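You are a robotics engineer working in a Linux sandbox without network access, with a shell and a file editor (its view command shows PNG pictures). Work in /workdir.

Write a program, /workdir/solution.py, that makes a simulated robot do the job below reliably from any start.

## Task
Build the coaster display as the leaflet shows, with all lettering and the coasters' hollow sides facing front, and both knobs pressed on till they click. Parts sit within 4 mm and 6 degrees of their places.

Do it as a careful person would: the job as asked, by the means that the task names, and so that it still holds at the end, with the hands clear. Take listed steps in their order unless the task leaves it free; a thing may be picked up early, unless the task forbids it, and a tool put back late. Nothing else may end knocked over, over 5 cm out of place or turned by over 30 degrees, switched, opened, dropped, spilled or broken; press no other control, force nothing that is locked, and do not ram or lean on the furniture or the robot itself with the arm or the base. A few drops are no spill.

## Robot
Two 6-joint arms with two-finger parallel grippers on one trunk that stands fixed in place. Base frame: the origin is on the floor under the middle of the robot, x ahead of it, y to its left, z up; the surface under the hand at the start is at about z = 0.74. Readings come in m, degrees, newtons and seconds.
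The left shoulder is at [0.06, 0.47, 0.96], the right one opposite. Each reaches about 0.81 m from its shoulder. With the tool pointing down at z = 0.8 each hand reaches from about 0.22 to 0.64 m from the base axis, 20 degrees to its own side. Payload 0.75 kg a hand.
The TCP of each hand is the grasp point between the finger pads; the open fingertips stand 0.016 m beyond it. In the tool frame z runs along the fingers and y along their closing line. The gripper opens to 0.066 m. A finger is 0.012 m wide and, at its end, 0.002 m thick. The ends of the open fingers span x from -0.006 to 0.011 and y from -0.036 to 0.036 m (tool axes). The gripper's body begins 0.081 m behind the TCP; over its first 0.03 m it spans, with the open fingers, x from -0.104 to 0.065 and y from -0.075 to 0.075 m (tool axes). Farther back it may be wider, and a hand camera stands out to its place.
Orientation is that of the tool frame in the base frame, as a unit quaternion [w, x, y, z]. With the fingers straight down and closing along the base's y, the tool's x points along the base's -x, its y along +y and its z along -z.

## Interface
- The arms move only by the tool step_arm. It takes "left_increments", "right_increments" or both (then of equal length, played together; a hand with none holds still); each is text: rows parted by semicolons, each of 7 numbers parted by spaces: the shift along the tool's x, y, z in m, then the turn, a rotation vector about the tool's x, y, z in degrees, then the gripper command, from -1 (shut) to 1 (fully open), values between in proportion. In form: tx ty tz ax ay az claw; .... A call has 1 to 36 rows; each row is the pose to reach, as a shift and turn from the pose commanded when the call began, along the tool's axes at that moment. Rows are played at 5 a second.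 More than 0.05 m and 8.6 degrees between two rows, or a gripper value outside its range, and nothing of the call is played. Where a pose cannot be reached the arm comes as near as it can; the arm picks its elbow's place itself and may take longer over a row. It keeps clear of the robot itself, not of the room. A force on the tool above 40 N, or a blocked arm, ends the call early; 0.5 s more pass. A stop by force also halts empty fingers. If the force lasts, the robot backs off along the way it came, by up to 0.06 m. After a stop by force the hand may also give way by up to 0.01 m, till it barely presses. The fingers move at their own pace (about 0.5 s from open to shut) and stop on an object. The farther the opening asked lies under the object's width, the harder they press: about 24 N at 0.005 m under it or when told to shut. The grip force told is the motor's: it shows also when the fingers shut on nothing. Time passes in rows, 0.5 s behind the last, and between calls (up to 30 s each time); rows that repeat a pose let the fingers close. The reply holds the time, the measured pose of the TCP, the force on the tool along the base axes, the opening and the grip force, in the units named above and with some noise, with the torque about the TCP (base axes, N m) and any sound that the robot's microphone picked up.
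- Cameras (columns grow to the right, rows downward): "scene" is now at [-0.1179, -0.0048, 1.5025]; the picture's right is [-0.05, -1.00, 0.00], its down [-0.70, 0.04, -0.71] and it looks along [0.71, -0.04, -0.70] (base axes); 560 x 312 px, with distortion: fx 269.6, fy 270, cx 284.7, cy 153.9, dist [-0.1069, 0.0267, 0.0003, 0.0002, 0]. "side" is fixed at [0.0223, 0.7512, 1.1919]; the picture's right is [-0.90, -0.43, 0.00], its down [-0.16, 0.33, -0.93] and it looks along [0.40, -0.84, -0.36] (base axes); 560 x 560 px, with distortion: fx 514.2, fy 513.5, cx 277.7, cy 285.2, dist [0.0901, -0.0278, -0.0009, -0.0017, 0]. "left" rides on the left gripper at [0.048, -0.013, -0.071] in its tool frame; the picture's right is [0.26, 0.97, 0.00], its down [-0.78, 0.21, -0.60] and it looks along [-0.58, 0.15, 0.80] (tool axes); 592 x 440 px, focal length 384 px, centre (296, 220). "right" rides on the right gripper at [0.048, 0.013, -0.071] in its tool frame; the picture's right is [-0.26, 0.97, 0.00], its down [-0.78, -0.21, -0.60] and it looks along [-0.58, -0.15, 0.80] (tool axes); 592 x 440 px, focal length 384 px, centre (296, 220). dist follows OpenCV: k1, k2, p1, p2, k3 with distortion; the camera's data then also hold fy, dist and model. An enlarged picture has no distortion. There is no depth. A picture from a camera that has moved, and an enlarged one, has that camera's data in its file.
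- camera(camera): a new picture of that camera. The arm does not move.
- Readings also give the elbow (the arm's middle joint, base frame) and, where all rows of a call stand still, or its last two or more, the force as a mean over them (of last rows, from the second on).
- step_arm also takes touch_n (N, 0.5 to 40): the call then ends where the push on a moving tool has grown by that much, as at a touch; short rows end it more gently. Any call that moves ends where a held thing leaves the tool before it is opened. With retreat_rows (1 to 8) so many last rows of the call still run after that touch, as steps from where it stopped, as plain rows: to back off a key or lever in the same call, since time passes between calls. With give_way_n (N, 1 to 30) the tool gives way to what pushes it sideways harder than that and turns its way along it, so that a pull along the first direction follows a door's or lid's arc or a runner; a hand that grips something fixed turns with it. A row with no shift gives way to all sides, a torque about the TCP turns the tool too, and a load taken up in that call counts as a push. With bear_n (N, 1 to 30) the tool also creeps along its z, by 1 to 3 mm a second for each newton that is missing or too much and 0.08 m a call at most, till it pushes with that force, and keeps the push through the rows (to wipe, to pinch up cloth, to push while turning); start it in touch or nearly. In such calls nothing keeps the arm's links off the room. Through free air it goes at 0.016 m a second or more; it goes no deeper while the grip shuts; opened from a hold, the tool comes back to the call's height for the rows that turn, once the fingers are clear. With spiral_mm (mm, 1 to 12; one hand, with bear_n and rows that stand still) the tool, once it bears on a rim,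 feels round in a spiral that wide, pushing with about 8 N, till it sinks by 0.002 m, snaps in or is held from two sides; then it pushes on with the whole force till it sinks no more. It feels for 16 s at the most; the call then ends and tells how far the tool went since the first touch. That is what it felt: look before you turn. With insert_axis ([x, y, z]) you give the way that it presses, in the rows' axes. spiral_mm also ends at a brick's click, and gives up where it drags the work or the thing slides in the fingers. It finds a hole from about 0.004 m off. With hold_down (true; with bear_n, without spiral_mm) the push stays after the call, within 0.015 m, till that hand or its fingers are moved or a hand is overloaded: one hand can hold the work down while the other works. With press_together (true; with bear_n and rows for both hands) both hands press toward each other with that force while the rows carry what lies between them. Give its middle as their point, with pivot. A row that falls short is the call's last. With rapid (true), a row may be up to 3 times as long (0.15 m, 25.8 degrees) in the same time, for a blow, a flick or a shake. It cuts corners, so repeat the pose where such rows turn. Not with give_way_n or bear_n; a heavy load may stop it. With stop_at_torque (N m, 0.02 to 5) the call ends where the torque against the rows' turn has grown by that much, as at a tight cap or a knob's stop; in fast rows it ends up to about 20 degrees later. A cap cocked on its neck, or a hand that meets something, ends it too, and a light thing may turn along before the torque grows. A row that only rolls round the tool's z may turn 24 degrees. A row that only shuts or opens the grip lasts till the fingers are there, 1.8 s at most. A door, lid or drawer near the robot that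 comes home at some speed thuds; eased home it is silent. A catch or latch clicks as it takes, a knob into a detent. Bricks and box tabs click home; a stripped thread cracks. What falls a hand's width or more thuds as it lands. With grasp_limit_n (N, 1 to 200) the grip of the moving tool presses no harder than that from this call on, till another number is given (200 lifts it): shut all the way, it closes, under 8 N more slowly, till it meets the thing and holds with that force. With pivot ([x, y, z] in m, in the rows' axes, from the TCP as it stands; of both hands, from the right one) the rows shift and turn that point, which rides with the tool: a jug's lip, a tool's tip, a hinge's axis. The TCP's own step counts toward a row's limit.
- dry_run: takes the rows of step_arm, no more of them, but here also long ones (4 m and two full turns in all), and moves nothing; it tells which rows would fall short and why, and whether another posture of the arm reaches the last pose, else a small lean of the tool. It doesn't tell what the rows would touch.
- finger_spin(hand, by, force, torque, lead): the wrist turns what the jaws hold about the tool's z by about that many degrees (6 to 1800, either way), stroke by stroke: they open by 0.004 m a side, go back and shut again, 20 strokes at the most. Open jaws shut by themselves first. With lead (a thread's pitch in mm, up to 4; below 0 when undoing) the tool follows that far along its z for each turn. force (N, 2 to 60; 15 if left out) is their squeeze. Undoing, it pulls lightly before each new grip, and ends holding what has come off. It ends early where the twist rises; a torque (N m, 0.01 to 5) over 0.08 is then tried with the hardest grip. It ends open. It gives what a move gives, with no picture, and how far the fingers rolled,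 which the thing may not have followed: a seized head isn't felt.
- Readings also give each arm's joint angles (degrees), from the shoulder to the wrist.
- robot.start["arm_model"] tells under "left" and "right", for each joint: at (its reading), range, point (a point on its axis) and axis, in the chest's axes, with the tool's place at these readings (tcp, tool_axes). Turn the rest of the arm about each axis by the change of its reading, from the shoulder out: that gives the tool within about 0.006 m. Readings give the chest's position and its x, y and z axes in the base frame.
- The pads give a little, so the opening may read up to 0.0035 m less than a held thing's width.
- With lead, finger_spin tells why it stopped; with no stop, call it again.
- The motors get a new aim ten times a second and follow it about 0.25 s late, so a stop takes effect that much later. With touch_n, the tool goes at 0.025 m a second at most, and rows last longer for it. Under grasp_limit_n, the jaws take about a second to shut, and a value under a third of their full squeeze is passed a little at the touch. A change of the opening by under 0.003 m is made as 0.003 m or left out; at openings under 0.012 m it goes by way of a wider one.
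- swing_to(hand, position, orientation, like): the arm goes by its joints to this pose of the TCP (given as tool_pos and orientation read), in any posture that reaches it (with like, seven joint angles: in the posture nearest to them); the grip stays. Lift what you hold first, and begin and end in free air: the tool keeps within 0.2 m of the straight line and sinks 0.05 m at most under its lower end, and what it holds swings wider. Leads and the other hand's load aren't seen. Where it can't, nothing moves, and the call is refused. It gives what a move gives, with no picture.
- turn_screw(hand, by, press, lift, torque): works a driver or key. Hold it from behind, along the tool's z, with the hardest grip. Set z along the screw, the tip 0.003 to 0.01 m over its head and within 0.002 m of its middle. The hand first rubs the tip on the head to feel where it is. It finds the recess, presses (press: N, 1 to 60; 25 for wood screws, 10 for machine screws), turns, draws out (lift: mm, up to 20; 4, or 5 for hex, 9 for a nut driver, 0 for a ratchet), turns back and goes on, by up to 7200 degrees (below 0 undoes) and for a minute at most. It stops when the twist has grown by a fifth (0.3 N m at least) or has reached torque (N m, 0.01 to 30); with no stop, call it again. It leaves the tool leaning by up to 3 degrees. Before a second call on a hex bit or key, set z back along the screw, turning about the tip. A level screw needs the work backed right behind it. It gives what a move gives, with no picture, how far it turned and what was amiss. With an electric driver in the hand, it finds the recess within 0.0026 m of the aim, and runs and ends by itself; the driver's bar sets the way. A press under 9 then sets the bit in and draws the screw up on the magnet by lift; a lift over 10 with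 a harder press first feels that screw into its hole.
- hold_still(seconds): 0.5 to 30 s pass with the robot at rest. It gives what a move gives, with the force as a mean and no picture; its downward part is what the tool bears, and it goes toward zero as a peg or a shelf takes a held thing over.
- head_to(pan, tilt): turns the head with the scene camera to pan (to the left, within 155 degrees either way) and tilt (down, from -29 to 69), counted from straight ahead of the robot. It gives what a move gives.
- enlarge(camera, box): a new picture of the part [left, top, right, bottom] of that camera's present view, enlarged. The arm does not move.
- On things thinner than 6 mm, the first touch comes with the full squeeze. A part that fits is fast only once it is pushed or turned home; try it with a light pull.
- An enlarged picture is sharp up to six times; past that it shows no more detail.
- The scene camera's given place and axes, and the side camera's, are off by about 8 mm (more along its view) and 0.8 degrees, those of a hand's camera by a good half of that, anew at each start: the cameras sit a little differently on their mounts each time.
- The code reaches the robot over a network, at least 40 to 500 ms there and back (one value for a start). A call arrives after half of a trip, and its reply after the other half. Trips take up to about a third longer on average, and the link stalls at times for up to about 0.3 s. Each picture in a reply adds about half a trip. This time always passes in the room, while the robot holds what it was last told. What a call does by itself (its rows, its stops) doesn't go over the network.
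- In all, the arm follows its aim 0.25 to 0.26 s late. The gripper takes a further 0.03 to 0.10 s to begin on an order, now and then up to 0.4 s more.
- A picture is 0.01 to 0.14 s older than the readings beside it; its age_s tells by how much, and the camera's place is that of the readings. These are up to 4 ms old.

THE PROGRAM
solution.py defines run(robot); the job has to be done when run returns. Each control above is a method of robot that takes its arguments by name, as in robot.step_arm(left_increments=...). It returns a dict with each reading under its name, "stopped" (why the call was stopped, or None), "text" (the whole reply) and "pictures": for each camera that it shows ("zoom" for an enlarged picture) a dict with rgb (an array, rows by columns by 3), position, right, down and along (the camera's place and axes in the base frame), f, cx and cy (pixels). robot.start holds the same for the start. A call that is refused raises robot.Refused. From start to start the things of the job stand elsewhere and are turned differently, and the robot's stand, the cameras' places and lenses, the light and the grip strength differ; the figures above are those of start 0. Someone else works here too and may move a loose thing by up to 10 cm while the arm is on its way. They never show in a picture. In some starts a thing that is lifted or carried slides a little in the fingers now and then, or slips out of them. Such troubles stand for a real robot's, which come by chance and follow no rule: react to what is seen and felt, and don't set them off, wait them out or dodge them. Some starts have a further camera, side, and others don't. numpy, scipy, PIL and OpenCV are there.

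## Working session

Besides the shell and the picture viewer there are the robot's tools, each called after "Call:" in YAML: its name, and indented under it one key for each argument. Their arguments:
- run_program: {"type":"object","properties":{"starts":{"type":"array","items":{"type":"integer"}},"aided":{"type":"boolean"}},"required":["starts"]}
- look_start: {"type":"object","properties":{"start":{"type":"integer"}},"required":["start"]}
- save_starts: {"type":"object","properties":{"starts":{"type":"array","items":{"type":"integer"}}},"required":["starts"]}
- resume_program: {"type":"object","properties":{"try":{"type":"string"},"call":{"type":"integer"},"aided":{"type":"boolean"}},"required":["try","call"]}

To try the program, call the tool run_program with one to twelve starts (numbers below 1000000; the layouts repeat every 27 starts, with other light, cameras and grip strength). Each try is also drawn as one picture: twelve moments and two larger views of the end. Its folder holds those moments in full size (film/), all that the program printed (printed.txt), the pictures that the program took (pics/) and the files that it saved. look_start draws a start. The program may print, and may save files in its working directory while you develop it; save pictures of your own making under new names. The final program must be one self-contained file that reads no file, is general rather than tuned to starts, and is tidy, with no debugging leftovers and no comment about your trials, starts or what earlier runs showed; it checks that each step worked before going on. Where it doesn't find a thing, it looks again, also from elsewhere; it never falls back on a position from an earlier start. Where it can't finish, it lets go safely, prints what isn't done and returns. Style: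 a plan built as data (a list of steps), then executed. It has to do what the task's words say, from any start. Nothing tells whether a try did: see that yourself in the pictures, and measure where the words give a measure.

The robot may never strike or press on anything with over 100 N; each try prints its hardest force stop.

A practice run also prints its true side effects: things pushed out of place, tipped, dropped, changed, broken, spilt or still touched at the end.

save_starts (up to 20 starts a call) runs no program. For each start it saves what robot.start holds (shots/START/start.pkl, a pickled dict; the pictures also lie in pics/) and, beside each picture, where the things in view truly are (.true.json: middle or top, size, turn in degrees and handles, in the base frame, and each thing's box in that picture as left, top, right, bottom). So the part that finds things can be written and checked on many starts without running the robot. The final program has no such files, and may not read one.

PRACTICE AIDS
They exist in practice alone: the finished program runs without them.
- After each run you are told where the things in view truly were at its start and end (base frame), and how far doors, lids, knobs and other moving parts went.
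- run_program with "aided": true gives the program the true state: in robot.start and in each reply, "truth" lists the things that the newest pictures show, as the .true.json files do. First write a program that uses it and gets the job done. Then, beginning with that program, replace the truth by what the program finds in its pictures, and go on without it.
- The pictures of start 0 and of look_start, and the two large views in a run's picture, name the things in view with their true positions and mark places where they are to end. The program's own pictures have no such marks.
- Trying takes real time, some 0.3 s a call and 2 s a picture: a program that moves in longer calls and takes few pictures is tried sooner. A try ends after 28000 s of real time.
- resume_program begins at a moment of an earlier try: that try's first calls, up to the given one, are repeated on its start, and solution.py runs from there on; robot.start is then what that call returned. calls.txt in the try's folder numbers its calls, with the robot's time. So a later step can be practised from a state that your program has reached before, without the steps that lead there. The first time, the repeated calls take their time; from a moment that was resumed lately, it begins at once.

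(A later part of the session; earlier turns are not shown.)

```bash
cd /workdir; cat src/50_bench.py
```

```text
# ---------------------------------------------------------------------------
# The model of the bench, and how it is kept up to date
# ---------------------------------------------------------------------------

SEEN = 0.4
TABLE_SPACE = np.array([[-0.2, -0.66, -0.03], [0.36, 0.66, 0.19]])      # from the board's middle


def rests_in(part, place):
    """Whether the model has a part in a place, the right way round."""
    off = abs(twist(inv(place.T @ KINDS[part.kind].turns) @ part.T))
    return part.base is place.base and (off < np.repeat([7 * MM, 15 * DEG], 3)).all(1).any()


class Bench:
    """All things on the table, and the cameras that watch them."""

    def __init__(self, machine):
        self.machine, self.arms = machine, machine.arms
        self.things = {}
        self.lens = self.head = self.white = self.table = None

    def __getitem__(self, name):
        return self.things[name]

    def add(self, name, kind, shape, T):
        self.things[name] = Body(shape, T, name, kind, self.things.get("board"))
        return self.things[name]

    def other(self, arm):
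        return self.arms[arm is self.arms[0]]

    def scene(self):
        """Everything that can hide something, with held parts where their hands are."""
        for arm in self.arms:
            if arm.held:
                arm.held.T = arm.tool() @ arm.in_hand
        return [*self.things.values(), *(body for arm in self.arms for body in arm.bodies())]

    # Pictures

    def turn_head(self, pan, tilt):
        self.machine.call("head_to", pan=pan, tilt=tilt)
        self.lens = self.machine.call("camera", camera="scene")["pictures"]["scene"]
        self.head = stated_pose(self.lens)

    def zoom(self, points, margin=0.025):
        """An enlarged picture of the head camera that takes in these points."""
        lens = self.lens
        local = carry(inv(self.head), points)
        rays = local[:, :2] / local[:, 2:]
        squared = np.minimum((rays * rays).sum(1, keepdims=True), 1.5)
        k1, k2 = lens.get("dist", (0, 0))[:2]
        distortion = 1 + k1 * squared + k2 * squared ** 2
        pixels = lens["f"] * rays * distortion + [lens["cx"], lens["cy"]]
        size = np.array(lens["rgb"].shape[1::-1])
        extent = np.ptp(pixels, axis=0) + 2 * margin * lens["f"] / local[:, 2].mean()
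        half = size * np.clip((extent / size).max(), 1 / 6, 1) / 2
        middle = np.clip((pixels.min(0) + pixels.max(0)) / 2, half, size - half)
        box = [int(round(value)) for value in (*(middle - half), *(middle + half))]
        picture = self.machine.call("enlarge", camera="scene", box=box)["pictures"]["zoom"]
        if self.white is None:
            self.white = white_of(picture["rgb"])
        return View(picture, self.head, self.white)

    def hand_view(self, arm, **options):
        picture = self.machine.call("camera", camera=arm.side)["pictures"][arm.side]
        arm.read_picture(picture)
        if arm.white is None:
            arm.white = white_of(picture["rgb"])
        return View(picture, arm.tool() @ arm.mount, arm.white, **options)

    def overview(self):
        """Enlarged pictures that cover the board and the table beside it."""
        board = self["board"].T
        return [self.zoom(carry(board, block((x - 90, x + 90), (y - 160, y + 160), (0, 50)) * MM))
                for x in (-90, 100) for y in (-300, 0, 300)]

    # Finding things

    def search(self, views, body, centres, reach, turn):
        """Finds a body within reach (mm) and turn (degrees) of some places; gives its score."""
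        hands = [other for other in self.scene() if not other.kind]
        if body.upright:
            body.T = pose(body.T[:3, 3], Z * heading(body.T))
        start, results = shifted(body.T, -body.middle * [1, 1, 0]), []
        for centre, yaw in itertools.product(centres, span(turn, 10)):
            body.T = pose(centre * [1, 1, 0], Z * yaw * DEG) @ start
            for steps in ((reach, 5, min(turn, 4), 2), ((8, 8), 1.5, min(turn, 3), 0.5)):
                motion, score = sweep(views, [body], hands, flat_motions(body.middle, *steps))
                body.T = motion @ body.T
            results.append((score, body.T))
        score, body.T = best_of(results)
        return score

    def stand(self, body, view):
        """Sets a body on what is under it, and keeps it on a view's line of sight."""
        board, ray = self["board"], body.middle - view.T[:3, 3]
        levels = [(board, board.T[2, 3] + FOOT_HEIGHT * MM * (body.kind == "plinth"))]
        if body.base not in (board, self.table):
            levels.insert(0, (body.base, body.points[:, 2].min()))
        if body.kind != "plinth":
            levels.append((self.table, board.T[2, 3] - BOARD_THICKNESS * MM))
        for body.base, level in levels:
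            body.T = shifted(body.T, ray * (level - body.points[:, 2].min()) / ray[2])
            if gap_between(np.array([[*body.middle[:2], level - 3 * MM]]), [body.base]) < 0:
                return

    def on_board(self, xs, ys):
        return carry(self["board"].T, grid(xs, ys, [0]) * MM)

    def survey(self):
        """Finds the board and all parts, and calibrates the head camera on them."""
        top = TABLE_TOP / MM + BOARD_THICKNESS
        self.things = {}
        board = self.add("board", "board", BOARD, at(450, 0, top))
        wide = [self.zoom(block((200, 720), (-560, 560), (top, top + 60)) * MM)]
        if self.search(wide, board, [board.middle], (140, 160), 14) < 0.2:
            return False
        fit(wide, [board], self.scene(), [Free([board], board.T, (20, 20, 0), (0, 0, 2)),
                                          Free(wide, self.head, 8, 0.8)], 6)
        self.head, self.table = wide[0].T, Body(SURROUNDINGS, board.T)
        views = self.overview()
        self.name_racked_parts(views)
        wide = [self.zoom(board.points, 0.05)]
        for name, shape in (("riser", RISER), ("sign", SIGN)):
            self.search(wide, self.add(name, name, shape, board.T), [board.middle], (200, 130), 24)
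        self.find_plinth(wide)
        self.find_knobs(wide)
        for reach in (10, 5):
            for name in ("riser", "sign", "knob 1", "knob 2"):
                self.stand(self[name], wide[0])
            self.adjust(views, [Free(views, self.head, 8, 0.8)], reach)
            self.head, self.table.T = views[0].T, board.T
        lettering = self.marks_seen(self["sign"], views)
        if lettering < 0:
            self["sign"].T = self["sign"].T @ at(yaw=180)
        return abs(lettering) > 0.07 and all(
            agreement(views, body, self.scene()) > SEEN
            for body in self.things.values() if body.kind != "knob")

    def is_loose(self, body):
        """Whether a thing merely stands on something, where anyone may move it."""
        if body.kind == "knob":
            return body.base is not None and body.base.kind != "post"
        return body.base in (self["board"], self.table) and (
            body.kind in ("plinth", *BARS) or not body.upright)

    def blot_alike(self, body, views):
        """Keeps other things of the same paint from being taken for a body."""
        paint = body.shape.paints[0]
        solids = [carry(other.T, solid) for other in self.things.values() if other is not body
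                  for its, solid in zip(other.shape.paints, other.shape.solids)
                  if its and its == paint]
        for view, points in itertools.product(views, solids):
            view.blot(paint, points)

    def follow(self, body, views=None):
        """Looks for a loose thing around its place in the model; tells whether it has moved."""
        before, base, riders = body.T, body.base, self.pile(body)[1:]
        views = views or [self.zoom(body.points, 0.12)]
        scene = self.scene()
        self.blot_alike(body, views)
        staying = sweep(views, [body], scene, flat_motions(body.middle, (4, 4), 1))[1]
        stayed = matches(views, body, scene)[0]
        turn = 0 if body.kind == "knob" and body.upright else 34
        moved = self.search(views, body, [body.middle], (115, 115), turn)
        shift = norm(body.points - carry(before, body.shape.points)).max()
        if moved > max(0.3, staying) and shift > 7 * MM:
            if body.kind != "board":
                self.stand(body, views[0])
            fit(views, [body], scene, [self.play_of(body)])
            for rider in riders:
                rider.T = body.T @ inv(before) @ rider.T
            good, count = matches(views, body, scene)
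            if good > max(12, SEEN * count, stayed):
                return True
            for rider in riders:
                rider.T = before @ inv(body.T) @ rider.T
        body.T, body.base = before, base
        return False

    def bring_out_tiles(self, views):
        """Keeps table, plinth, board and shadows from being taken for a white or a black tile."""
        self.blot_dark(views, [])
        spots = self.on_board(span(170, 10), span(400, 10))
        for view in views:
            on_board = spots[view.sees(spots, None, self.things.values())]
            if len(on_board):
                value = cv2.GaussianBlur(view.rgb / view.white, (0, 0), 0.8).mean(-1)
                value /= np.percentile(view.colours(view.project(on_board)[0][None]).mean(-1), 65)
                for paint, limits in (("white", (1.17, 9)), ("black", (0, 0.58))):
                    like = view.maps[paint] * within(value, *limits, 0.1)
                    view.maps[paint][:] = cv2.morphologyEx(like, cv2.MORPH_CLOSE, np.ones((7, 7)))
                view.blot("white", on_board, outside=True)
            view.blot("white", self["plinth"].points)

    def find(self, part, views, point):
        """Seeks a lost part near a point, however it lies; returns how much of it the views show.

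        Where the views leave it open, the part is taken to have turned as little as may be.
        """
        back, side, _ = part.T[:3, :3].T
        scene, middle = list(self.things.values()), pose(part.shape.middle)
        self.blot_alike(part, views)
        if part.kind == "tile":
            self.bring_out_tiles(views)
        limits = self["board"].T[:3, 3] + TABLE_SPACE
        box = np.clip(np.clip(point, *limits) + [[-0.22], [0.22]], *limits)

        def tried(T, base=self.table, turn=None, favour=1.0):
            part.T, part.base = T, base
            for pixels in (14, 6):
                free = Free([part], pose(part.middle), 15, turn) if turn else self.play_of(part)
                fit(views, [part], scene, [free], pixels)
            good, count = matches(views, part, scene)
            favour += np.clip(self.marks_seen(part, views), -0.25, 0.25)
            return (favour + 0.04 * part.T[:3, 0] @ back) * (good - 0.3 * count), part.T, base

        T = best_of(tried(T, turn=15) for T in likely_poses(views, part, scene, box))[1] @ middle
        T = T @ at(yaw=180 * (T[:3, 1] @ side < 0))
        rolls = spins(Y, 90)
        if part.kind == "tile":
            rolls = np.vstack([spins(X, 90), at(yaw=180) @ spins(X, 90)])
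        standing = pose(T[:3, 3], Z * np.arctan2(-T[0, 1], T[1, 1]))
        _, T, part.base = best_of([
            *(tried(T @ roll @ inv(middle), turn=6) for roll in rolls),
            tried(standing @ inv(middle), turn=0.3, favour=1.15),
            *(tried(old.T, old.base, favour=1.1) for old in (part.origin, part.target) if old)])
        part.T = max(T @ KINDS[part.kind].turns, key=lambda T: T[2, 2] + 0.01 * T[:3, 0] @ back)
        good, count = matches(views, part, scene)
        self.keep_above_ground(part)
        return good / max(count, 60, 1.5 * part.shape.radius / MM)

    def keep_above_ground(self, part):
        local = carry(inv(self["board"].T), part.points) / MM
        ground = np.where((abs(local[:, :2]) < BOARD_REACH).all(1), 0, -BOARD_THICKNESS)
        part.T = shifted(part.T, Z * MM * max(0, *(ground - local[:, 2])))

    def review(self):
        """Brings the whole model up to date, with the hands out of the way."""
        for body in self.things.values():
            if body.kind == "board" or self.is_loose(body):
                self.follow(body)
        self.adjust(self.overview(), [], 8)

    def adjust(self, views, frees, reach):
        """Fits all resting things, and the given frees, to the views."""
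        board, *parts = self.things.values()
        for part in parts:
            if part.target and part.target.sink and rests_in(part, part.target):
                part.T = part.target.T
        together = Free([board, *parts], board.T, (10, 10, 0), (0, 0, 1))
        frees = [*frees, together, *map(self.play_of, parts)]
        fit(views, self.things.values(), self.scene(), frees, reach)

    def look(self, arm, part, goal=None, reach=8):
        """Corrects the arm, the part that it handles and the bench, from two fresh pictures.

        Returns how well the part's outline then agrees with them.
        """
        view = self.hand_view(arm)
        if arm.held:
            arm.square_held()
        scene = self.scene()
        poses = np.array([part.T, part.T if goal is None else goal])
        views = [view, self.zoom(np.vstack(carry(poses, part.shape.points)))]
        self.blot_dark(views, self.arms)
        frees = [Free([arm, view] + [arm.held] * bool(arm.held), arm.tool(), 1, 0.2),
                 Free(self.pile(self["board"]), self["board"].T, (1.5, 1.5, 0), (0, 0, 0.2)),
                 Free(self.pile(self["plinth"]), self["plinth"].T, (1, 1, 0.1), (0.02, 0.02, 0.2)),
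                 self.play_in_hand(arm) if part is arm.held else self.play_of(part)]
        if part.kind == "knob":
            frees += [self.play_of(self[f"post {number}"]) for number in (1, 2)]
        fit(views, self.things.values(), scene, frees, reach)
        if part is arm.held:
            self.find_in_hand(arm, views, scene)
        return agreement(views, part, scene)

    def blot_dark(self, views, arms):
        """Keeps the plinth's slots and the hands from being taken for the black tile."""
        dark = [carry(self["plinth"].T, mark) for mark in PLINTH.marks]
        dark += [carry(body.T, solid) for arm in arms for body in arm.bodies()[:3]
                 for solid in body.shape.solids]
        for view, points in itertools.product(views, dark):
            view.blot("black", points)

    def find_in_hand(self, arm, views, scene):
        """Tries whether the held part has slid or turned between the pads."""
        part, tool = arm.held, arm.tool()
        good, count = matches(views, part, scene)
        options = [(good + max(0.08 * count, 12), part.T)]
        if good < 0.88 * count:
            turns = span(24, 3) * DEG * (part.kind not in ("coaster", "knob"))
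            slides = untwist(grid(span(18, 3) * MM, [0], span(18, 3) * MM, [0], set(turns), [0]))
            swept = sweep(views, [part], scene, tool @ slides @ inv(tool), 3)[0]
            for part.T in np.array([swept, at(z=-14), at(z=-7), at(z=7)]) @ part.T:
                fit(views, [part], scene, [self.play_in_hand(arm)], 10)
                found, among = matches(views, part, scene)
                options.append((found * min(1, count / among), part.T))
        part.T = best_of(options)[1]
        arm.in_hand = inv(tool) @ part.T

    def play_in_hand(self, arm):
        """How far a held part may be from where the model has it: most of all along the pads."""
        part, tool = arm.held, arm.tool()
        frame = shifted(part.T, tool[:3, 3] - part.T[:3, 3])
        closing = abs(tool[:3, 1] @ frame[:3, :3])
        turn = (1 + 3 * closing) * (1 - arm.kind.axis) * (0.3 if part.kind == "knob" else 1)
        return Free([part], frame, 2 - 1.6 * closing, turn)

    def pile(self, body):
        """A body and all that rests on it."""
        return [body] + [upper for other in self.things.values() if other.base is body
                         for upper in self.pile(other)]

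    def overhang(self):
        """By how much the plinth's farther feet stand beyond the edge of the board."""
        return (inv(self["board"].T) @ self["plinth"].T)[0, 3] + (FEET - BOARD_REACH[0]) * MM

    def play_of(self, body):
        """How far a resting body may be from where the model has it."""
        if not body.upright or body.base is None:
            return Free([body], pose(body.middle), (5, 5, 2), 2)
        if body.kind == "plinth":
            nearer_feet = body.T @ at(-FEET * np.sign(body.T[0, 0]), 0, -PLINTH_HEIGHT)
            tilt = 4 if self.overhang() > -12 * MM else 0.02
            return Free([body], nearer_feet, (5, 5, 0.2), (0.02, tilt, 2))
        shift, turn = {
            "coaster": ((1, 2, 0.3), (0, 1, 0.5)), "tile": ((1, 1, 0.3), (0.2, 2, 1)),
            "post": ((0.7, 0.7, 0.3), (1, 1, 0)), "knob": ((5, 5, 0), 0),
        }.get(body.kind, ((5, 5, 0), (0, 0, 2)))
        return Free([body], body.T, shift, turn)

    def name_racked_parts(self, views):
        """Tells by their paint which coaster and which tile stands in which slot."""
        board = self["board"].T
        for kind, shape_of, paints, slots in (("coaster", coaster_shape, COLOURS, COASTER_RACK),
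                                              ("tile", tile_shape, ("black", "white"), TILE_RACK)):
            parts = [self.add(f"{paint} {kind}", kind, shape_of(paint), board @ slot)
                     for paint, slot in zip(paints, slots)]
            scores = np.zeros((len(slots), len(slots)))
            for place, stand_in in enumerate(parts):
                for line in outlines(views, [stand_in], self.scene()):
                    pixels = (line.pixels(stand_in.T) - 6 * line.normals)[None]
                    for row, paint in enumerate(paints):
                        scores[row, place] += line.view.likeness(paint, pixels).sum()
            order = max(itertools.permutations(range(len(slots))),
                        key=lambda order: scores[range(len(slots)), order].sum())
            for part, place in zip(parts, order):
                part.T = board @ slots[place]
        for number, slot in enumerate(POST_STAND, 1):
            self.add(f"post {number}", "post", POST, board @ slot)

    def marks_seen(self, part, views):
        """Above zero if a part's lettering or holes show where the model has them, else below."""
        marks = MARKED_FACES.get(part.name) or MARKED_FACES.get(part.kind)
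        if not marks:
            return 0.0
        normal, *faces, ratio = marks
        faces, paint, vote = [carry(part.T, face * MM) for face in faces], part.shape.paints[0], 0.0
        for view in views:
            facing = part.T[:3, :3] @ normal @ unit(view.T[:3, 3] - part.middle)
            seen = [face[view.sees(face, paint, self.things.values())] for face in faces]
            share = min(len(some) / len(face) for some, face in zip(seen, faces))
            if share > 0.15 and facing > 0.2:
                light, dark = (view.colours(view.project(some)[0][None]).mean() for some in seen)
                vote += np.sign(light - ratio * dark) * facing * share
        return vote

    def find_plinth(self, views):
        board, results = self["board"], []
        plinth = self.add("plinth", "plinth", PLINTH, board.T)
        for yaw in (0, 180):
            plinth.T = board.T @ at(z=PLINTH_HEIGHT, yaw=yaw)
            score = self.search(views, plinth, self.on_board([60], [0]), (160, 110), 24)
            results.append((score, plinth.T))
        plinth.T = best_of(results)[1]

    def find_knobs(self, views):
        board = self["board"]
        for number in (1, 2):
            knob = self.add(f"knob {number}", "knob", KNOB, board.T)
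            self.search(views, knob, self.on_board([0], [330]), (150, 200), 0)
            for view in views:
                view.blot("pink", knob.points)
        first, second = self["knob 1"], self["knob 2"]
        first.T, second.T = sorted((first.T, second.T), key=lambda T: T[1, 3])
```

```bash
cd /workdir; cat src/60_paths.py src/70_choice.py
```

```text
# ---------------------------------------------------------------------------
# Clear paths
# ---------------------------------------------------------------------------

ROBOT = Shape([(None, block((-300, 205), (-650, 650), (700, 840)))]
              + [(None, lathe([(70, 840), (70, 1030)], x=60, y=y, sides=8)) for y in (470, -470)])
# The table, the leaflet on it and the wall to its right, seen from the board.
SURROUNDINGS = Shape([(None, block((-220, 600), (-800, 800), (-60, -BOARD_THICKNESS))),
                      (None, block((245, 450), (-330, 330), (-BOARD_THICKNESS, 280))),
                      (None, block((-800, 600), (-900, -630), (-60, 900)))])


def skin(shape, spacing=0.008):
    """Points all over the edges of a shape."""
    counts = (norm(shape.b - shape.a) / spacing).astype(int) + 2
    points = np.vstack([np.linspace(a, b, n) for a, b, n in zip(shape.a, shape.b, counts)])
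    return points[np.unique((points / spacing * 1.5).round(), axis=0, return_index=True)[1]]


class Space:
    """Where one arm, and what it holds, may be."""

    def __init__(self, bench, arm, ignore=(), opening=None, alone=False):
        self.arm = arm
        self.opening = arm.opening if opening is None else opening
        self.load = np.zeros((0, 3))
        if arm.held and not alone:
            self.load, ignore = carry(arm.in_hand, skin(arm.held.shape)), (arm.held, *ignore)
        bench.scene()
        self.obstacles = [body for body in bench.things.values() if body not in ignore]
        self.obstacles += [Body(ROBOT, np.eye(4)), bench.table]
        if not alone:
            self.obstacles += bench.other(arm).bodies()

    def gaps(self, q):
        """The least gap to anything, for each row of joint angles."""
        centres, radii = self.arm.balls(q, self.opening)
        centres = np.hstack([centres, carry(self.arm.tool(q), self.load)])
        return clearance(centres, np.r_[radii, np.zeros(len(self.load))], self.obstacles)

    def route(self, goal, margin=0.03):
        """Joint angles that lead from where the arm is to the goal, clear of everything."""
        start = self.arm.q
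        ends = self.arm.tool(np.array([start, goal]))[:, :3, 3]
        end_gaps = self.gaps(np.array([start, goal]))
        end_gaps -= 0.3 * abs(end_gaps) + 1 * MM

        def clear(a, b):
            q = paced([[a, b]], 0.012)[0]
            away = norm(self.arm.tool(q)[:, None, :3, 3] - ends)
            wanted = np.minimum(margin, (end_gaps + 0.2 * away).min(1))
            return all((self.gaps(q[part]) >= wanted[part]).all()
                       for part in (slice(3, None, 6), slice(None)) if len(q[part]))

        def escapes(q):
            """Ways out of an end, straight up or back, each as a list that starts at the end."""
            tool = self.arm.tool(q)
            steps = (0, 40), (0, 90), (0, 150), (50, 0), (50, 70), (100, 0)
            outs = self.arm.solve(np.array([at(z=up) @ tool @ at(z=-back) for back, up in steps]))
            return [[q]] + [[q, out] for out in outs
                            if joint_room(out) > 0 and abs(out - q).max() < 1 and clear(q, out)]

        def length(way):
            return norm(np.diff(way, axis=0)).sum()

        if clear(start, goal):
            return [goal]
        trees = [escapes(start), escapes(goal)]
        pairs = sorted(itertools.product(*trees), key=lambda two: length(two[0] + two[1][::-1]))
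        for first, last in pairs:
            if clear(first[-1], last[-1]):
                return first[1:] + last[::-1]
        random = np.random.default_rng(0)
        for turn in range(1200):
            sample = random.uniform(JOINT_LOW, JOINT_HIGH)
            sample += random.uniform(0, 0.8) * (random.choice([start, goal, HOME]) - sample)
            branch = min(trees[turn % 2], key=lambda way: norm(way[-1] - sample))
            node = branch[-1] + (sample - branch[-1]) * min(1, 0.6 / norm(sample - branch[-1]))
            if clear(branch[-1], node):
                trees[turn % 2].append(branch + [node])
                other = min(trees[1 - turn % 2], key=lambda way: norm(way[-1] - node))
                if clear(node, other[-1]):
                    way = (branch + [node] + other[::-1])[::-1 if turn % 2 else 1]
                    for index in range(len(way) - 2, 0, -1):
                        if clear(way[index - 1], way[index + 1]):
                            del way[index]
                    return way[1:]
        raise Failed(f"the {self.arm.side} arm has no clear way")


def travel(bench, arm, goal):
    """Takes an arm to these joint angles by a clear way."""
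    arm.set_errors(arm.errors)
    pace = 0.03 if arm.held else 0.045
    way = paced([[arm.q, *Space(bench, arm).route(goal)]], 0.8 * pace)[0]
    rising = (np.diff([arm.q, *way], axis=0) < 0) * [0, 1, 0, 0, 0, 0]
    bench.machine.play({arm: way - sag(way) - rising * sticking(way)}, pace)


def viewpoints(bench, arm, point, box, count):
    """Joint angles, unlike one another, from which the hand camera sees about that point.

    The camera stays in a box, whose y is counted toward the arm's own side.
    """
    random = np.random.default_rng(1)
    target = point + random.uniform(-1, 1, (3000, 3)) * [0.05, 0.08, 0]
    eye = random.uniform(*box, (3000, 3)) * [1, SIDES[arm.side], 1]
    along = unit(target - eye)
    right = unit(np.cross(random.normal(size=(3000, 3)), along))
    cameras = pose(eye)
    cameras[:, :3, :3] = np.stack([right, np.cross(along, right), along], -1)
    q = arm.solve(cameras @ pose(turn=-X * 12 * DEG) @ inv(arm.mount))
    q = q[(joint_room(q) > 5 * DEG) & (arm.tool(q)[:, 2, 2] < -0.25)]
    q = q[Space(bench, arm).gaps(q) > 0.039]
    if len(q) < count:
        raise Failed(f"the {arm.side} hand camera cannot get a view")
    weights = np.array([3, 2, 2, 1, 1.5, 0.7])
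    chosen = [q[norm((q - arm.q) * weights).argmin()]]
    while len(chosen) < count:
        chosen.append(q[norm((q[:, None] - chosen) * weights).min(1).argmax()])
    tour = [chosen.pop(0)]
    while chosen:
        tour.append(chosen.pop(norm(np.array(chosen) - tour[-1]).argmin()))
    return tour


def sight_bench(bench, arm):
    """Views of the bench from many postures of an arm, which is calibrated roughly on the way."""
    things, shots = list(bench.things.values()), []
    box = [0.26, -0.05, 0.96], [0.58, 0.36, 1.12]
    for q in viewpoints(bench, arm, bench["plinth"].middle + Y * SIDES[arm.side] * 0.05, box, 12):
        travel(bench, arm, q)
        view = bench.hand_view(arm)
        reach = 9 if len(shots) < 3 else 3
        turns = grid(span(reach, 0.5), span(reach, 0.5), span(reach * 0.7, 2)) * DEG
        motion, _ = sweep([view], things, bench.scene(), view.T @ pose(turn=turns) @ inv(view.T), 3)
        view.T = inv(motion) @ view.T
        for pixels in (14, 6):
            covariance = fit([view], things, bench.scene(), [Free([view], view.T, 15, 3)], pixels)
        if agreement([view], bench["plinth"], bench.scene()) > 0.45:
            view.covariance, view.q = covariance, arm.q
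            shots.append(view)
            arm.calibrate(shots)
    travel(bench, arm, HOME)
    if len(shots) < 6:
        raise Failed(f"the {arm.side} hand camera did not see the bench well enough")
    return shots


def calibrate(bench):
    """Finds the errors of the arms and of the head camera, in one fit to many pictures."""
    shots = {arm: sight_bench(bench, arm) for arm in bench.arms}
    views, overview = [view for some in shots.values() for view in some], bench.overview()
    for reach in (5, 4):
        frees = [Free([view], view.T, 5, 1) for view in views]
        bench.adjust(views + overview, [*frees, Free(overview, overview[0].T, 5, 0.5)], reach)
    bench.head = overview[0].T
    for arm in bench.arms:
        arm.calibrate(shots[arm])


# ---------------------------------------------------------------------------
# Choosing hands, grasps and resting places
# ---------------------------------------------------------------------------

BACK_OFF = at(z=-45)
HOVER = 18 * MM


def strain(arm, tools):
    """How awkward these tool poses are for an arm; infinite where it cannot take them."""
    q = arm.solve(tools)
    room = joint_room(q)
    stretch = np.maximum(0, 1 - (q[..., 2] - JOINT_LOW[2]) / (35 * DEG))
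    camera_level = 1 + (tools @ arm.mount)[..., 2, 2]
    cost = (3 * stretch ** 2 + 2 * np.maximum(0, 1 - room / (15 * DEG)) ** 2
            + 0.6 * (1 + tools[..., 2, 2]) + 0.6 * camera_level ** 2)
    return np.where(room > 0, cost, np.inf)


def visit_costs(bench, arm, kind, tools, ignore):
    """The cost of taking or leaving a part with the tool at each of these poses."""
    stages = np.array([tools, tools @ BACK_OFF, shifted(tools, Z * (kind.sink * MM + HOVER))])
    cost, q = strain(arm, stages).max(0), arm.solve(stages)
    cost[abs(q - q[0]).max((0, -1)) > 50 * DEG] = np.inf
    fine = np.isfinite(cost)
    if fine.any():
        around = Space(bench, arm, ignore, kind.gap, alone=True)
        gap = np.min([around.gaps(stage[fine]) for stage in q], axis=0)
        tightness = 3 * np.maximum(0, 1 - gap / (12 * MM)) ** 2 + 3 * np.maximum(0, 2 - gap / MM)
        cost[fine] += np.where(gap > -2 * MM, tightness, np.inf)
    return cost


@dataclass
class Carry:
    """A way to bring a part to a place: the arm, and its hold on the part at the start."""
    cost: float = np.inf
    arm: Arm = None
    kind: Kind = None
    hold: np.ndarray = None
    place: Place = None


def cheapest(ways):
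    return min(ways, key=lambda way: way.cost, default=Carry())


def best_carry(bench, part, start, place, ignore=()):
    kind, ways = KINDS[part.kind], []
    holds = kind.holds @ at(z=-kind.lying * (start[2, 2] < 0.9))
    for arm in bench.arms:
        take = visit_costs(bench, arm, kind, start @ holds, [part])
        if np.isfinite(take).any():
            leave = visit_costs(bench, arm, kind, place.T @ holds, [part, *ignore])
            higher = (kind.grasps[:, 2, 3] - kind.grasps[0, 2, 3]) / MM
            total = take + leave.min(1, keepdims=True) + kind.shallow * higher[:, None]
            hold = holds.reshape(-1, 4, 4)[total.argmin()]
            ways.append(Carry(total.min(), arm, kind, hold, place))
    return cheapest(ways)


def is_free(bench, part, place):
    """Whether a part would stand in a place with room between it and all other things."""
    margin = 3 * MM if place.sink else 15 * MM
    points = carry(place.T, skin(part.shape))
    points[:, 2] = np.maximum(points[:, 2], points[:, 2].min() + place.sink + margin + 10 * MM)
    others = [body for body in bench.things.values() if body is not part]
    return gap_between(points, others) > margin


def onward_costs(bench, part, spots, place, ignore=()):
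    """The spots that are free, each with the cost of bringing the part on from there to a place."""
    return [(spot, 1 + best_carry(bench, part, spot.T, place, ignore).cost)
            for spot in spots if is_free(bench, part, spot)]


def best_stopover(bench, part, spots):
    """The carry to that one of the spots for which it and the way on cost least together."""
    ways = [(best_carry(bench, part, part.T, spot), onward)
            for spot, onward in spots if onward < np.inf]
    return cheapest(replace(way, cost=way.cost + onward) for way, onward in ways)


def best_pick(bench, part, kind):
    """The easiest way to take a part up, wherever it goes then."""
    holds = kind.holds.reshape(-1, 4, 4)
    costs = {arm: visit_costs(bench, arm, kind, part.T @ holds, [part]) for arm in bench.arms}
    return cheapest(Carry(cost.min(), arm, kind, holds[cost.argmin()])
                    for arm, cost in costs.items())


def ways_on(bench, arm, part, spots):
    """Some holds with which an arm can take a part over, each with the best spot to bring it to."""
    kind, ways = shared_grasp(part) if part.kind in BARS else KINDS[part.kind], []
    for holds in kind.holds:
        way = cheapest(Carry(visit_costs(bench, arm, kind, spot.T @ holds, [part]).min() + onward,
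                             arm, kind, None, spot) for spot, onward in spots)
        ways += [replace(way, hold=hold) for hold in holds[::6] if way.cost < np.inf]
    return sorted(ways, key=lambda way: way.cost)[:60]


def best_meeting(bench, giver, ways):
    """Joint angles that offer the held part to the other hand, and that hand's best way on."""
    random, taker, options = np.random.default_rng(2), ways[0].arm, []
    points = random.uniform([0.38, -0.15, 1.0], [0.55, 0.15, 1.14], (40000, 3))
    tools = pose(points, random_turns(random, len(points)))
    tools = tools[strain(giver, tools) < 4]
    tools = tools[Space(bench, giver).gaps(giver.solve(tools)) > 0.035]
    slope = abs((tools @ giver.in_hand)[:, 2, 1]) * (giver.held.kind in BARS)
    offer_costs = np.where(slope < 0.4, strain(giver, tools), np.inf)
    for way in ways:
        takes = tools @ giver.in_hand @ np.array([way.hold, way.hold @ BACK_OFF])[:, None]
        cost = offer_costs + strain(taker, takes).max(0) + way.cost
        around = Space(bench, taker, [giver.held], way.kind.gap, alone=True)
        things = around.obstacles
        for best in cost.argsort()[:5]:
            offer, q = giver.solve(tools[best]), taker.solve(takes[:, best])
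            around.obstacles = things + giver.bodies(offer)
            gap = around.gaps(q).min() if cost[best] < np.inf else 0
            if gap > 10 * MM and abs(q[0] - q[1]).max() < 30 * DEG:
                options.append((60 * min(gap, 0.02) - cost[best], offer, way))
    if not options:
        raise Failed(f"the hands cannot pass the {giver.held.name} between them")
    return best_of(options)[1:]


def best_handle(bench, arm, goal, handles):
    """A handle of the plinth on an arm's own side, and a hold on it that serves up to the goal."""
    plinth, options = bench["plinth"], []
    stages = between(plinth.T, goal, np.linspace(0, 1, 4))
    outward = plinth.T[:3, 1] * np.sign(plinth.T[1, 1]) * SIDES[arm.side]
    for rank, handle in enumerate(handles):
        holds = handle.holds.reshape(-1, 4, 4)
        palms = carry(plinth.T @ holds, PALM_BALLS[:, :3])
        holds = holds[clearance(palms, PALM_BALLS[:, 3], [plinth]) > 4 * MM]
        cost = np.max([visit_costs(bench, arm, handle, T @ holds, [plinth]) for T in stages], 0)
        q = arm.solve(stages[:, None] @ holds)
        cost[abs(np.diff(q, axis=0)).max((0, 2)) > 25 * DEG] = np.inf
        centres, radii = arm.balls(q[0], handle.gap)
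        cost[((centres - plinth.middle) @ outward - radii).min(1) < 8 * MM] = np.inf
        cost += 1.5 * (rank + abs(holds[:, 1, 1]))
        options.append((cost.min(), handle, holds[cost.argmin()]))
    cost, handle, hold = min(options, key=lambda option: option[0])
    if not np.isfinite(cost):
        raise Failed(f"the {arm.side} hand cannot reach the plinth")
    return handle, hold
```

```bash
cd /workdir; cat src/80_skills.py src/90_plan.py
```

```text
# ---------------------------------------------------------------------------
# Skills
# ---------------------------------------------------------------------------

def make_room(bench, arm):
    if not bench.other(arm).at_home:
        travel(bench, bench.other(arm), HOME)


def withdraw(bench):
    for arm in bench.arms:
        travel(bench, arm, HOME)


def reach_for(bench, arm, part, kind, hold):
    """Brings the open fingers to either side of a part."""
    machine = bench.machine
    machine.grip([arm], kind.gap)
    travel(bench, arm, arm.solve(part.T @ hold @ BACK_OFF))
    if bench.is_loose(part) and bench.follow(part) or bench.look(arm, part, reach=12) < SEEN:
        raise Failed(f"the {part.name} is not where it was")
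    machine.glide(arm, part.T @ hold @ at(z=-28), 0.004)
    for short in (23, 18, 13, 8, 4, 1, 0):
        goal = part.T @ hold @ at(z=-short)
        machine.creep(arm, goal, 0.3)
        if norm((goal - arm.tool())[:3, 3]) > (5 + short / 2) * MM:
            raise Failed(f"the {arm.side} hand does not get to the {part.name}")
    if bench.is_loose(part) and bench.follow(part):
        raise Failed(f"the {part.name} has been moved")


def check_grip(arm, part, kind):
    if abs(arm.opening / MM - kind.width + 1.5) > 4.5:
        raise Failed(f"the {arm.side} hand did not close on the {part.name}")


def take(bench, part, way):
    """Grips a part and lifts it clear."""
    machine, arm, kind = bench.machine, way.arm, way.kind
    if not np.isfinite(way.cost):
        raise Failed(f"no hand can move the {part.name}")
    make_room(bench, arm)
    reach_for(bench, arm, part, kind, way.hold)
    machine.grip([arm], 0)
    machine.clicked = False
    part.leave(0 if bench.is_loose(part) else kind.sink * MM)
    check_grip(arm, part, kind)
    arm.clasp(part, kind, way.hold)
    machine.lift(arm, kind.sink * MM + HOVER)
    bench.look(arm, part)
    check_hold(arm)


def tool_for(arm, goal):
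    """The tool's pose that puts the held part at a goal."""
    return goal @ inv(arm.in_hand)


class Lowering:
    """Brings a held part down into a place, by sight and by touch."""

    def __init__(self, bench, arm, place, aside):
        self.bench, self.machine, self.arm, self.part = bench, bench.machine, arm, arm.held
        self.aside = aside * [1, 1, 0]
        tools = tool_for(arm, place.T @ arm.kind.turns)
        cost = visit_costs(bench, arm, arm.kind, tools, [self.part])
        if not np.isfinite(cost).any():
            raise Failed(f"the {arm.side} hand cannot bring the {self.part.name} to its place")
        self.place = Place(place.base, place.seat @ arm.kind.turns[cost.argmin()], place.sink)

    def above(self, height):
        return shifted(tool_for(self.arm, self.place.T), self.aside + Z * height)

    def offset(self):
        return (self.arm.tool() @ self.arm.in_hand - self.place.T)[:3, 3]

    def astray(self):
        return norm(self.offset()[:2]) > 7 * MM or self.offset()[2] < -5 * MM

    def watch(self):
        self.bench.look(self.arm, self.part, self.place.T)
        check_hold(self.arm)

    def approach(self):
        """Comes to just above the place, and returns the height last aimed at."""
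        arm, sink = self.arm, self.place.sink
        travel(self.bench, arm, arm.solve(self.above(sink + HOVER + 12 * MM)))
        plinth = self.bench["plinth"]
        if self.place.base in self.bench.pile(plinth) and self.bench.follow(plinth):
            travel(self.bench, arm, arm.solve(self.above(sink + HOVER + 12 * MM)))
        self.watch()
        self.machine.glide(arm, self.above(sink + HOVER), 0.003)
        level, watched = sink + HOVER, False
        while self.offset()[2] > sink + 4 * MM and level > sink - 10 * MM:
            level -= 3 * MM
            self.machine.creep(arm, self.above(level))
            if not watched and self.offset()[2] < sink + 11 * MM:
                watched = True
                self.watch()
        return level

    def sink(self, level, enough):
        """Goes down till the part rests no higher than enough; wiggles it where it catches."""
        arm, wiggles, stalls = self.arm, 0, 0
        while wiggles < 5 and level > -25 * MM:
            before = self.offset()[2]
            level -= 7 * MM if 6 * MM < before < self.place.sink - 8 * MM else 3 * MM
            self.machine.creep(arm, self.above(level), 0)
            stalls = stalls + 1 if self.offset()[2] > before - 1.2 * MM else 0
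            while (stalls > 2 or stalls and arm.force[2] > 5) and wiggles < 5:
                before = self.offset()[2]
                if before < min(enough, (2.5 + 1.5 * wiggles) * MM):
                    return
                wiggles += 1
                toward = np.clip(-1000 * self.offset(), -2, 2) * [1, 1, 0]
                circle = ring(1.5 + 0.6 * wiggles, -wiggles / 2, sides=8) + toward
                self.machine.push(arm, self.above(level), [*circle, 0 * Z])
                if self.astray():
                    return
                stalls *= self.offset()[2] > before - 1.5 * MM

    def press(self):
        """Pushes down ever harder till a click is heard."""
        for force in (5, 10, 15, 20, 25, 30):
            self.machine.push(self.arm, self.above(0), [-Z * force] * 2)
            if self.machine.clicked:
                return True
        return False


def has_lost(arm):
    return arm.opening < (arm.kind.width - 5) * MM


def check_hold(arm):
    if has_lost(arm):
        raise Failed(f"the {arm.held.name} slipped out of the fingers")


def let_go(bench, arm, place):
    """Opens the fingers, draws them back and checks that the part has stayed in its place."""
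    machine, part = bench.machine, arm.held
    machine.relax([arm])
    machine.grip([arm], arm.kind.gap)
    arm.held, part.base, part.T = None, place.base, place.T
    machine.glide(arm, arm.tool() @ BACK_OFF, 0.008)
    if bench.look(arm, part) < SEEN:
        part.base = None
        raise Failed(f"the {part.name} did not stay in its place")


def put(bench, arm, place):
    """Sets the held part into a place; a knob on a post is pressed till it clicks."""
    arm.held.target, snaps = place, place.base.kind == "post"
    enough = 7 * MM if snaps else np.clip(0.4 * place.sink, 4 * MM, 6 * MM)
    drift = np.zeros(3)
    for probe in np.array([0 * X, 0 * X, -X, X, Y, -Y]) * 2.5:
        aside = place.T[:3, :3] @ (probe - arm.kind.ahead * X) * MM - drift
        lowering = Lowering(bench, arm, place, aside)
        bench.machine.clicked = False
        lowering.sink(lowering.approach(), enough)
        lowering.watch()
        home = lowering.offset()[2] < enough + 1 * MM and not lowering.astray()
        if snaps:
            home = bench.machine.clicked or home and lowering.press()
        if home:
            return let_go(bench, arm, lowering.place)
        drift = np.clip(lowering.offset() - lowering.aside, -2 * MM, 2 * MM)
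        bench.machine.relax([arm])
        bench.machine.lift(arm, place.sink + HOVER - lowering.offset()[2])
    raise Failed(f"the {arm.held.name} does not go in")


def move(bench, part, way):
    take(bench, part, way)
    put(bench, way.arm, way.place)


def hand_over(bench, giver, offer, way):
    """Passes the held part to the other hand, at the joint angles of the offer."""
    machine, part = bench.machine, giver.held
    taker, kind, hold = way.arm, way.kind, way.hold
    travel(bench, giver, offer)
    bench.look(giver, part)
    check_hold(giver)
    giver.held = None
    try:
        reach_for(bench, taker, part, kind, hold)
        machine.grip([taker], 0)
        check_grip(taker, part, kind)
    except Failed:
        giver.held = part
        free_hand(bench, taker)
        raise
    taker.clasp(part, kind, hold)
    machine.grip([giver], giver.kind.gap + 6 * MM)
    machine.glide(giver, giver.tool() @ BACK_OFF, 0.008)
    make_room(bench, taker)
    bench.look(taker, part)
    check_hold(taker)


def set_down(bench, arm):
    """Puts a held part back where it came from, or else on whatever is right below it."""
    machine = bench.machine
    machine.relax([arm])
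    if arm.held.kind == "knob" and machine.clicked:
        return let_go(bench, arm, arm.held.target)
    try:
        machine.lift(arm, arm.kind.sink * MM + HOVER)
        machine.swing(arm, arm.q - sag(arm.q))
        put(bench, arm, arm.held.origin)
    except Failed:
        if arm.held:
            machine.touch_down(arm)


def free_hand(bench, arm):
    """Sets down what a hand holds, and draws it back from whatever it is at."""
    machine = bench.machine
    if arm.held and not has_lost(arm):
        set_down(bench, arm)
    if arm.held:
        lost, arm.held = arm.held, None
        lost.T = arm.tool() @ arm.in_hand
        lost.T = shifted(lost.T, Z * (TABLE_TOP - lost.points[:, 2].min()))
    if not arm.at_home:
        machine.relax([arm])
        machine.grip([arm], min(FULL_OPENING, max(arm.gap, arm.opening + 14 * MM)))
        with suppress(Failed):
            machine.glide(arm, arm.tool() @ BACK_OFF, 0.008)
        machine.swing(arm, arm.q - sag(arm.q))


def tilt_of(plinth):
    """The angle by which the plinth's far side hangs lower than its near side."""
    return np.arcsin(plinth.T[0, 2])


def levelled(plinth):
    """The plinth's pose once its far side is raised, about its nearer feet."""
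    feet = at(-FEET * np.sign(plinth.T[0, 0]), 0, -PLINTH_HEIGHT)
    return pose((plinth.T @ feet)[:3, 3], Z * heading(plinth.T)) @ inv(feet)


def haul(bench, holds, T, forces):
    """Aims both hands at their holds on the plinth at pose T, and adds a force for each."""
    aims = {arm: arm.solve(T @ hold) - sag(arm.q) + arm.yielding(forces[arm])
            for arm, hold in holds.items()}
    bench.machine.play({arm: [np.clip(aim, arm.q - MOST_LEAD, arm.q + MOST_LEAD)]
                        for arm, aim in aims.items()}, 0.006)


def raise_far_side(bench, holds):
    """Pulls up ever harder till the plinth's far feet clear the board; returns the force."""
    plinth = bench["plinth"]
    level = levelled(plinth)
    for force in range(6, 31, 2):
        haul(bench, holds, level, {arm: Z * force for arm in holds})
        fit([bench.zoom(plinth.points)], [plinth], bench.scene(), [bench.play_of(plinth)])
        if tilt_of(plinth) < -0.7 * DEG:
            plinth.T = level
            return force
    raise Failed("the plinth's far side does not rise")


def slide_plinth(bench, goal, lifted=False):
    """Slides the plinth to a goal with both hands, which take part of its weight."""
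    machine, plinth = bench.machine, bench["plinth"]
    choice = [HANDLES[int(plinth.T[0, 0] < 0)]] if lifted else HANDLES
    handles = {arm: best_handle(bench, arm, goal, choice) for arm in bench.arms}
    make_room(bench, bench.arms[0])
    for arm, (handle, hold) in handles.items():
        reach_for(bench, arm, plinth, handle, hold)
    machine.grip(bench.arms, 0)
    for arm, (handle, _) in handles.items():
        check_grip(arm, plinth, handle)
    holds = {arm: inv(plinth.T) @ arm.tool() for arm in bench.arms}
    upward = Z * (raise_far_side(bench, holds) if lifted else 5)
    start, pulls = plinth.T, {arm: np.zeros(3) for arm in bench.arms}
    for stride in np.r_[5, 10, np.full(40, 15)] * MM:
        left = norm((goal - plinth.T)[:2, 3])
        if left < 10 * MM:
            break
        target = between(plinth.T, goal, min(1, stride / left))
        haul(bench, holds, target, {arm: upward + pull for arm, pull in pulls.items()})
        for arm, (handle, _) in handles.items():
            check_grip(arm, plinth, handle)
            pull = 0.9 * pulls[arm] + 200 * (target @ holds[arm] - arm.tool())[:3, 3] * [1, 1, 0]
            pulls[arm] = pull * min(1, 22 / norm(pull))
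        now = np.array([arm.tool()[:3, 3] for arm in holds])
        then = np.array([(start @ hold)[:3, 3] for hold in holds.values()])
        (x, y, _), (u, v, _) = now[0] - now[1], then[0] - then[1]
        plinth.T = (pose(now.mean(0) * [1, 1, 0], Z * (np.arctan2(y, x) - np.arctan2(v, u)))
                    @ pose(-then.mean(0) * [1, 1, 0]) @ start)
    haul(bench, holds, plinth.T, {arm: 0 * Z for arm in holds})
    machine.relax(bench.arms)
    for arm, (handle, _) in handles.items():
        machine.grip([arm], handle.gap)
        machine.glide(arm, arm.tool() @ BACK_OFF, 0.008)
    withdraw(bench)
    bench.review()
    if norm((goal - plinth.T)[:2, 3]) > 25 * MM or lifted and tilt_of(plinth) > 2 * DEG:
        raise Failed("the plinth did not follow the hands")


# ---------------------------------------------------------------------------
# The steps
# ---------------------------------------------------------------------------

def building_site(bench):
    """Where on the board the plinth is within easy reach of both hands."""
    board = bench["board"]
    x, y = board.T[:2, 3] / MM
    turned = abs(heading(bench["plinth"].T)) > np.pi / 2
    return Place(board, at(max(-100, 360 - x), np.clip(-y, -35, 35), PLINTH_HEIGHT, 180 * turned))


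def place_of(bench, name):
    """The place of a part in the display; post 1 and knob 1 go on the robot's right."""
    plinth, (kind, *number) = bench["plinth"], name.split()
    sink = KINDS[bench[name].kind].sink * MM
    if kind == "knob":
        return Place(bench[f"post {number[0]}"], inv(SEATS["post 1"]) @ SEATS["knob 1"], sink)
    if kind == "post" and plinth.T[1, 1] < 0:
        name = f"post {3 - int(number[0])}"
    return Place(plinth, SEATS[name], sink)


def find_things(bench):
    for arm in bench.arms:
        bench.machine.swing(arm, HOME)
    for pan, tilt in ((0, 52), (14, 48), (-14, 48), (0, 60)):
        bench.turn_head(pan, tilt)
        if bench.survey():
            return
    bench.things.clear()
    raise Failed("the kit is not in sight")


def views_of(bench, point, paint):
    """Pictures of a place from four sides and from the head, for seeking a paint."""
    arm, views = bench.arms[int(point[1] < 0)], []
    make_room(bench, arm)
    bench.machine.grip([arm], FULL_OPENING)
    x, y = np.clip([point[0], abs(point[1])], [0.38, 0.1], [0.55, 0.4])
    for q in viewpoints(bench, arm, point, ([x - 0.2, y - 0.2, 0.93], [x + 0.12, y + 0.2, 1.1]), 4):
        travel(bench, arm, q)
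        views.append(bench.hand_view(arm, around=101))
        for finger in arm.bodies()[:2]:
            views[-1].blot(paint, finger.points)
    travel(bench, arm, HOME)
    return views + [bench.zoom(point[None], 0.25)]


def hunt(bench, part):
    """Looks for a lost part where it was last, and then all along the board."""
    last, paint = part.T, part.shape.paints[0]
    for point in (part.middle, *bench.on_board([0], (220, 440, 0, -220, -440))):
        views = views_of(bench, point, paint)
        shown = bench.find(part, views, point)
        if SEEN < shown < 0.8:
            point, part.T, part.base = part.middle, last, None
            shown = bench.find(part, views + views_of(bench, point, paint), point)
        if shown > 0.6:
            return
        part.T, part.base = last, None
    raise Failed(f"the {part.name} is nowhere to be seen")


def locate(bench, name):
    """Makes sure that a loose part is where the model has it, and that a bar stands upright."""
    part = bench[name]
    if bench.is_loose(part):
        views = [bench.zoom(part.points, 0.12)]
        bench.follow(part, views)
        if agreement(views, part, bench.scene()) < SEEN:
            part.leave()
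    if part.base is None:
        hunt(bench, part)
    if part.kind in BARS and not part.upright:
        set_upright(bench, part, parkings(bench, part))


def parkings(bench, bar):
    """Free places for a bar beside the board, each with the cost of mounting it from there."""
    site = building_site(bench)
    spots = [Place(bench.table, at(10, side * y, -BOARD_THICKNESS, yaw))
             for side in (1, -1) for y in (445, 505) for yaw in (90, -90)]
    return onward_costs(bench, bar, spots, Place(site.base, site.seat @ SEATS[bar.name]),
                        [*bench.pile(bench["plinth"]), bench["riser"], bench["sign"]])


def set_upright(bench, part, spots):
    """Picks up a part that has fallen over, turns it from hand to hand, and stands it in a spot."""
    pick = best_pick(bench, part, fallen_grasp(part))
    ways = ways_on(bench, bench.other(pick.arm), part, spots)
    if not ways:
        raise Failed(f"there is no room to stand the {part.name} up")
    take(bench, part, pick)
    offer, way = best_meeting(bench, pick.arm, ways)
    hand_over(bench, pick.arm, offer, way)
    put(bench, way.arm, way.place)
    if part.kind != "post":
        hunt(bench, part)
    if not part.upright:
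        raise Failed(f"the {part.name} is not the right way up yet")


def set_aside(bench, name):
    """Moves a part out of the plinth's way, if it is in it."""
    locate(bench, name)
    part, plinth, site = bench[name], bench["plinth"], building_site(bench)
    track = [Body(PLINTH, T) for T in between(plinth.T, site.T, np.linspace(0, 1, 5))]
    room = 12 * MM if part.kind == "knob" else 39 * MM
    if gap_between(carry(part.T, skin(part.shape)), track) > room:
        return
    if part.kind == "knob":
        spots = [Place(bench["board"], at(x, y)) for x in (0, 45) for y in (290, 330, 370)]
        spots = [(spot, 0) for spot in spots if is_free(bench, part, spot)]
    else:
        spots = parkings(bench, part)
    move(bench, part, best_stopover(bench, part, spots))


def draw_plinth_near(bench):
    """Brings the plinth within reach; feet that stand off the board are first lifted onto it."""
    plinth, inward = bench["plinth"], -bench["board"].T[:3, 0]
    if tilt_of(plinth) > 2 * DEG:
        if bench.overhang() > 12 * MM:
            slide_plinth(bench, shifted(plinth.T, inward * (bench.overhang() + 4 * MM)))
        on_board = shifted(levelled(plinth), inward * (bench.overhang() + 35 * MM))
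        slide_plinth(bench, on_board, lifted=True)
    site = building_site(bench).T
    if norm(plinth.points - carry(site, PLINTH.points)).max() > 25 * MM:
        slide_plinth(bench, site)


def stopovers(bench, part):
    """Places on the display where one hand can leave a part for the other."""
    if part.kind == "knob":
        if bench["plinth"].T[0, 0] > 0:
            return [Place(bench["plinth"], at(-44, y)) for y in (-178, -140, -105, 105, 140, 178)]
        return [Place(bench["sign"], at(0, y, 40)) for y in span(120, 40)]
    return [place_of(bench, other.name) for other in bench.things.values()
            if other.kind == part.kind and other is not part]


def bring_nearer(bench, part, place):
    """Moves a part to a spot from which it gets to its place far more easily, if there is one."""
    direct = best_carry(bench, part, part.T, place).cost
    if direct > 2.5:
        spots = onward_costs(bench, part, stopovers(bench, part), place)
        detour = best_stopover(bench, part, spots)
        by_both_hands = np.inf
        if part.kind in ("post", "tile") and not part.upright:
            by_both_hands = max(9, best_pick(bench, part, fallen_grasp(part)).cost)
        if by_both_hands < min(direct, detour.cost):
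            set_upright(bench, part, [(place, 0), *spots])
        elif detour.cost < direct:
            move(bench, part, detour)


def mount(bench, name):
    """Puts a part in its place in the display."""
    locate(bench, name)
    part, place = bench[name], place_of(bench, name)
    if not rests_in(part, place):
        bring_nearer(bench, part, place)
    if not rests_in(part, place):
        move(bench, part, best_carry(bench, part, part.T, place))


def inspect(bench):
    """Looks over the finished display, with the hands clear of it."""
    withdraw(bench)
    views = [bench.zoom(carry(bench["plinth"].T, block((-65, 65), (0, y), (0, 200)) * MM))
             for y in (200, -200)]
    bench.blot_dark(views, [])
    bench.adjust(views, [], 6)
    for name in SEATS:
        good, count = matches(views, bench[name], bench.scene())
        if not rests_in(bench[name], place_of(bench, name)) or count > 40 and good < SEEN * count:
            raise Failed(f"the {name} is not in its place")


# Each step is an action and the parts that it is done to, one by one.
PLAN = [
    (find_things,),
    (calibrate,),
    (locate, "knob 1", "knob 2"),
    (set_aside, "riser", "sign", "knob 1", "knob 2"),
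    (draw_plinth_near,),
    (mount, "riser"),
    (mount, "post 1", "post 2"),
    (mount, "black tile", "white tile"),
    (mount, "purple coaster", "blue coaster", "green coaster"),
    (mount, "yellow coaster", "orange coaster", "red coaster"),
    (mount, "sign"),
    (mount, "knob 1", "knob 2"),
    (inspect,),
]
TRIES = 4
# A picture that shows nothing of a thing can also leave the numerics with nothing to work on.
TROUBLES = (Failed, ArithmeticError, LookupError, ValueError, cv2.error)


def recover(bench):
    """Frees the hands, takes them home and looks again where things are; tells whether it has."""
    for _ in range(TRIES):
        try:
            for arm in bench.arms:
                free_hand(bench, arm)
            if bench.things:
                withdraw(bench)
                bench.review()
            return True
        except TROUBLES as trouble:
            print(f"Trouble: {trouble}.")
    return False


def attempt(bench, action, *names):
    """Tries an action a few times, and tells whether it has worked."""
    for _ in range(TRIES):
        try:
            action(bench, *names)
            return True
        except TROUBLES as trouble:
            print(f"Trouble: {trouble}.")
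            if not recover(bench):
                break
    return False


def farthest_first(bench, names):
    """The order in which parts from one rack need not be carried over one another."""
    rack = np.mean([bench[name].T[1, 3] for name in names])
    return sorted(names, key=lambda name: -abs(place_of(bench, name).T[1, 3] - rack))


def execute(bench):
    """Works through the plan, and returns the steps that are left undone."""
    for number, (action, *names) in enumerate(PLAN):
        if action is mount and bench[names[0]].kind != "knob":
            names = farthest_first(bench, names)
        for done in range(max(1, len(names))):
            if not attempt(bench, action, *names[done:done + 1]):
                return [(action, *names[done:]), *PLAN[number + 1:]]
    return []


def run(robot):
    undone = execute(Bench(Machine(robot)))
    for action, *names in undone:
        print("Not done:", action.__name__.replace("_", " "), ", ".join(names))
    if not undone:
        print("The display is built.")
```

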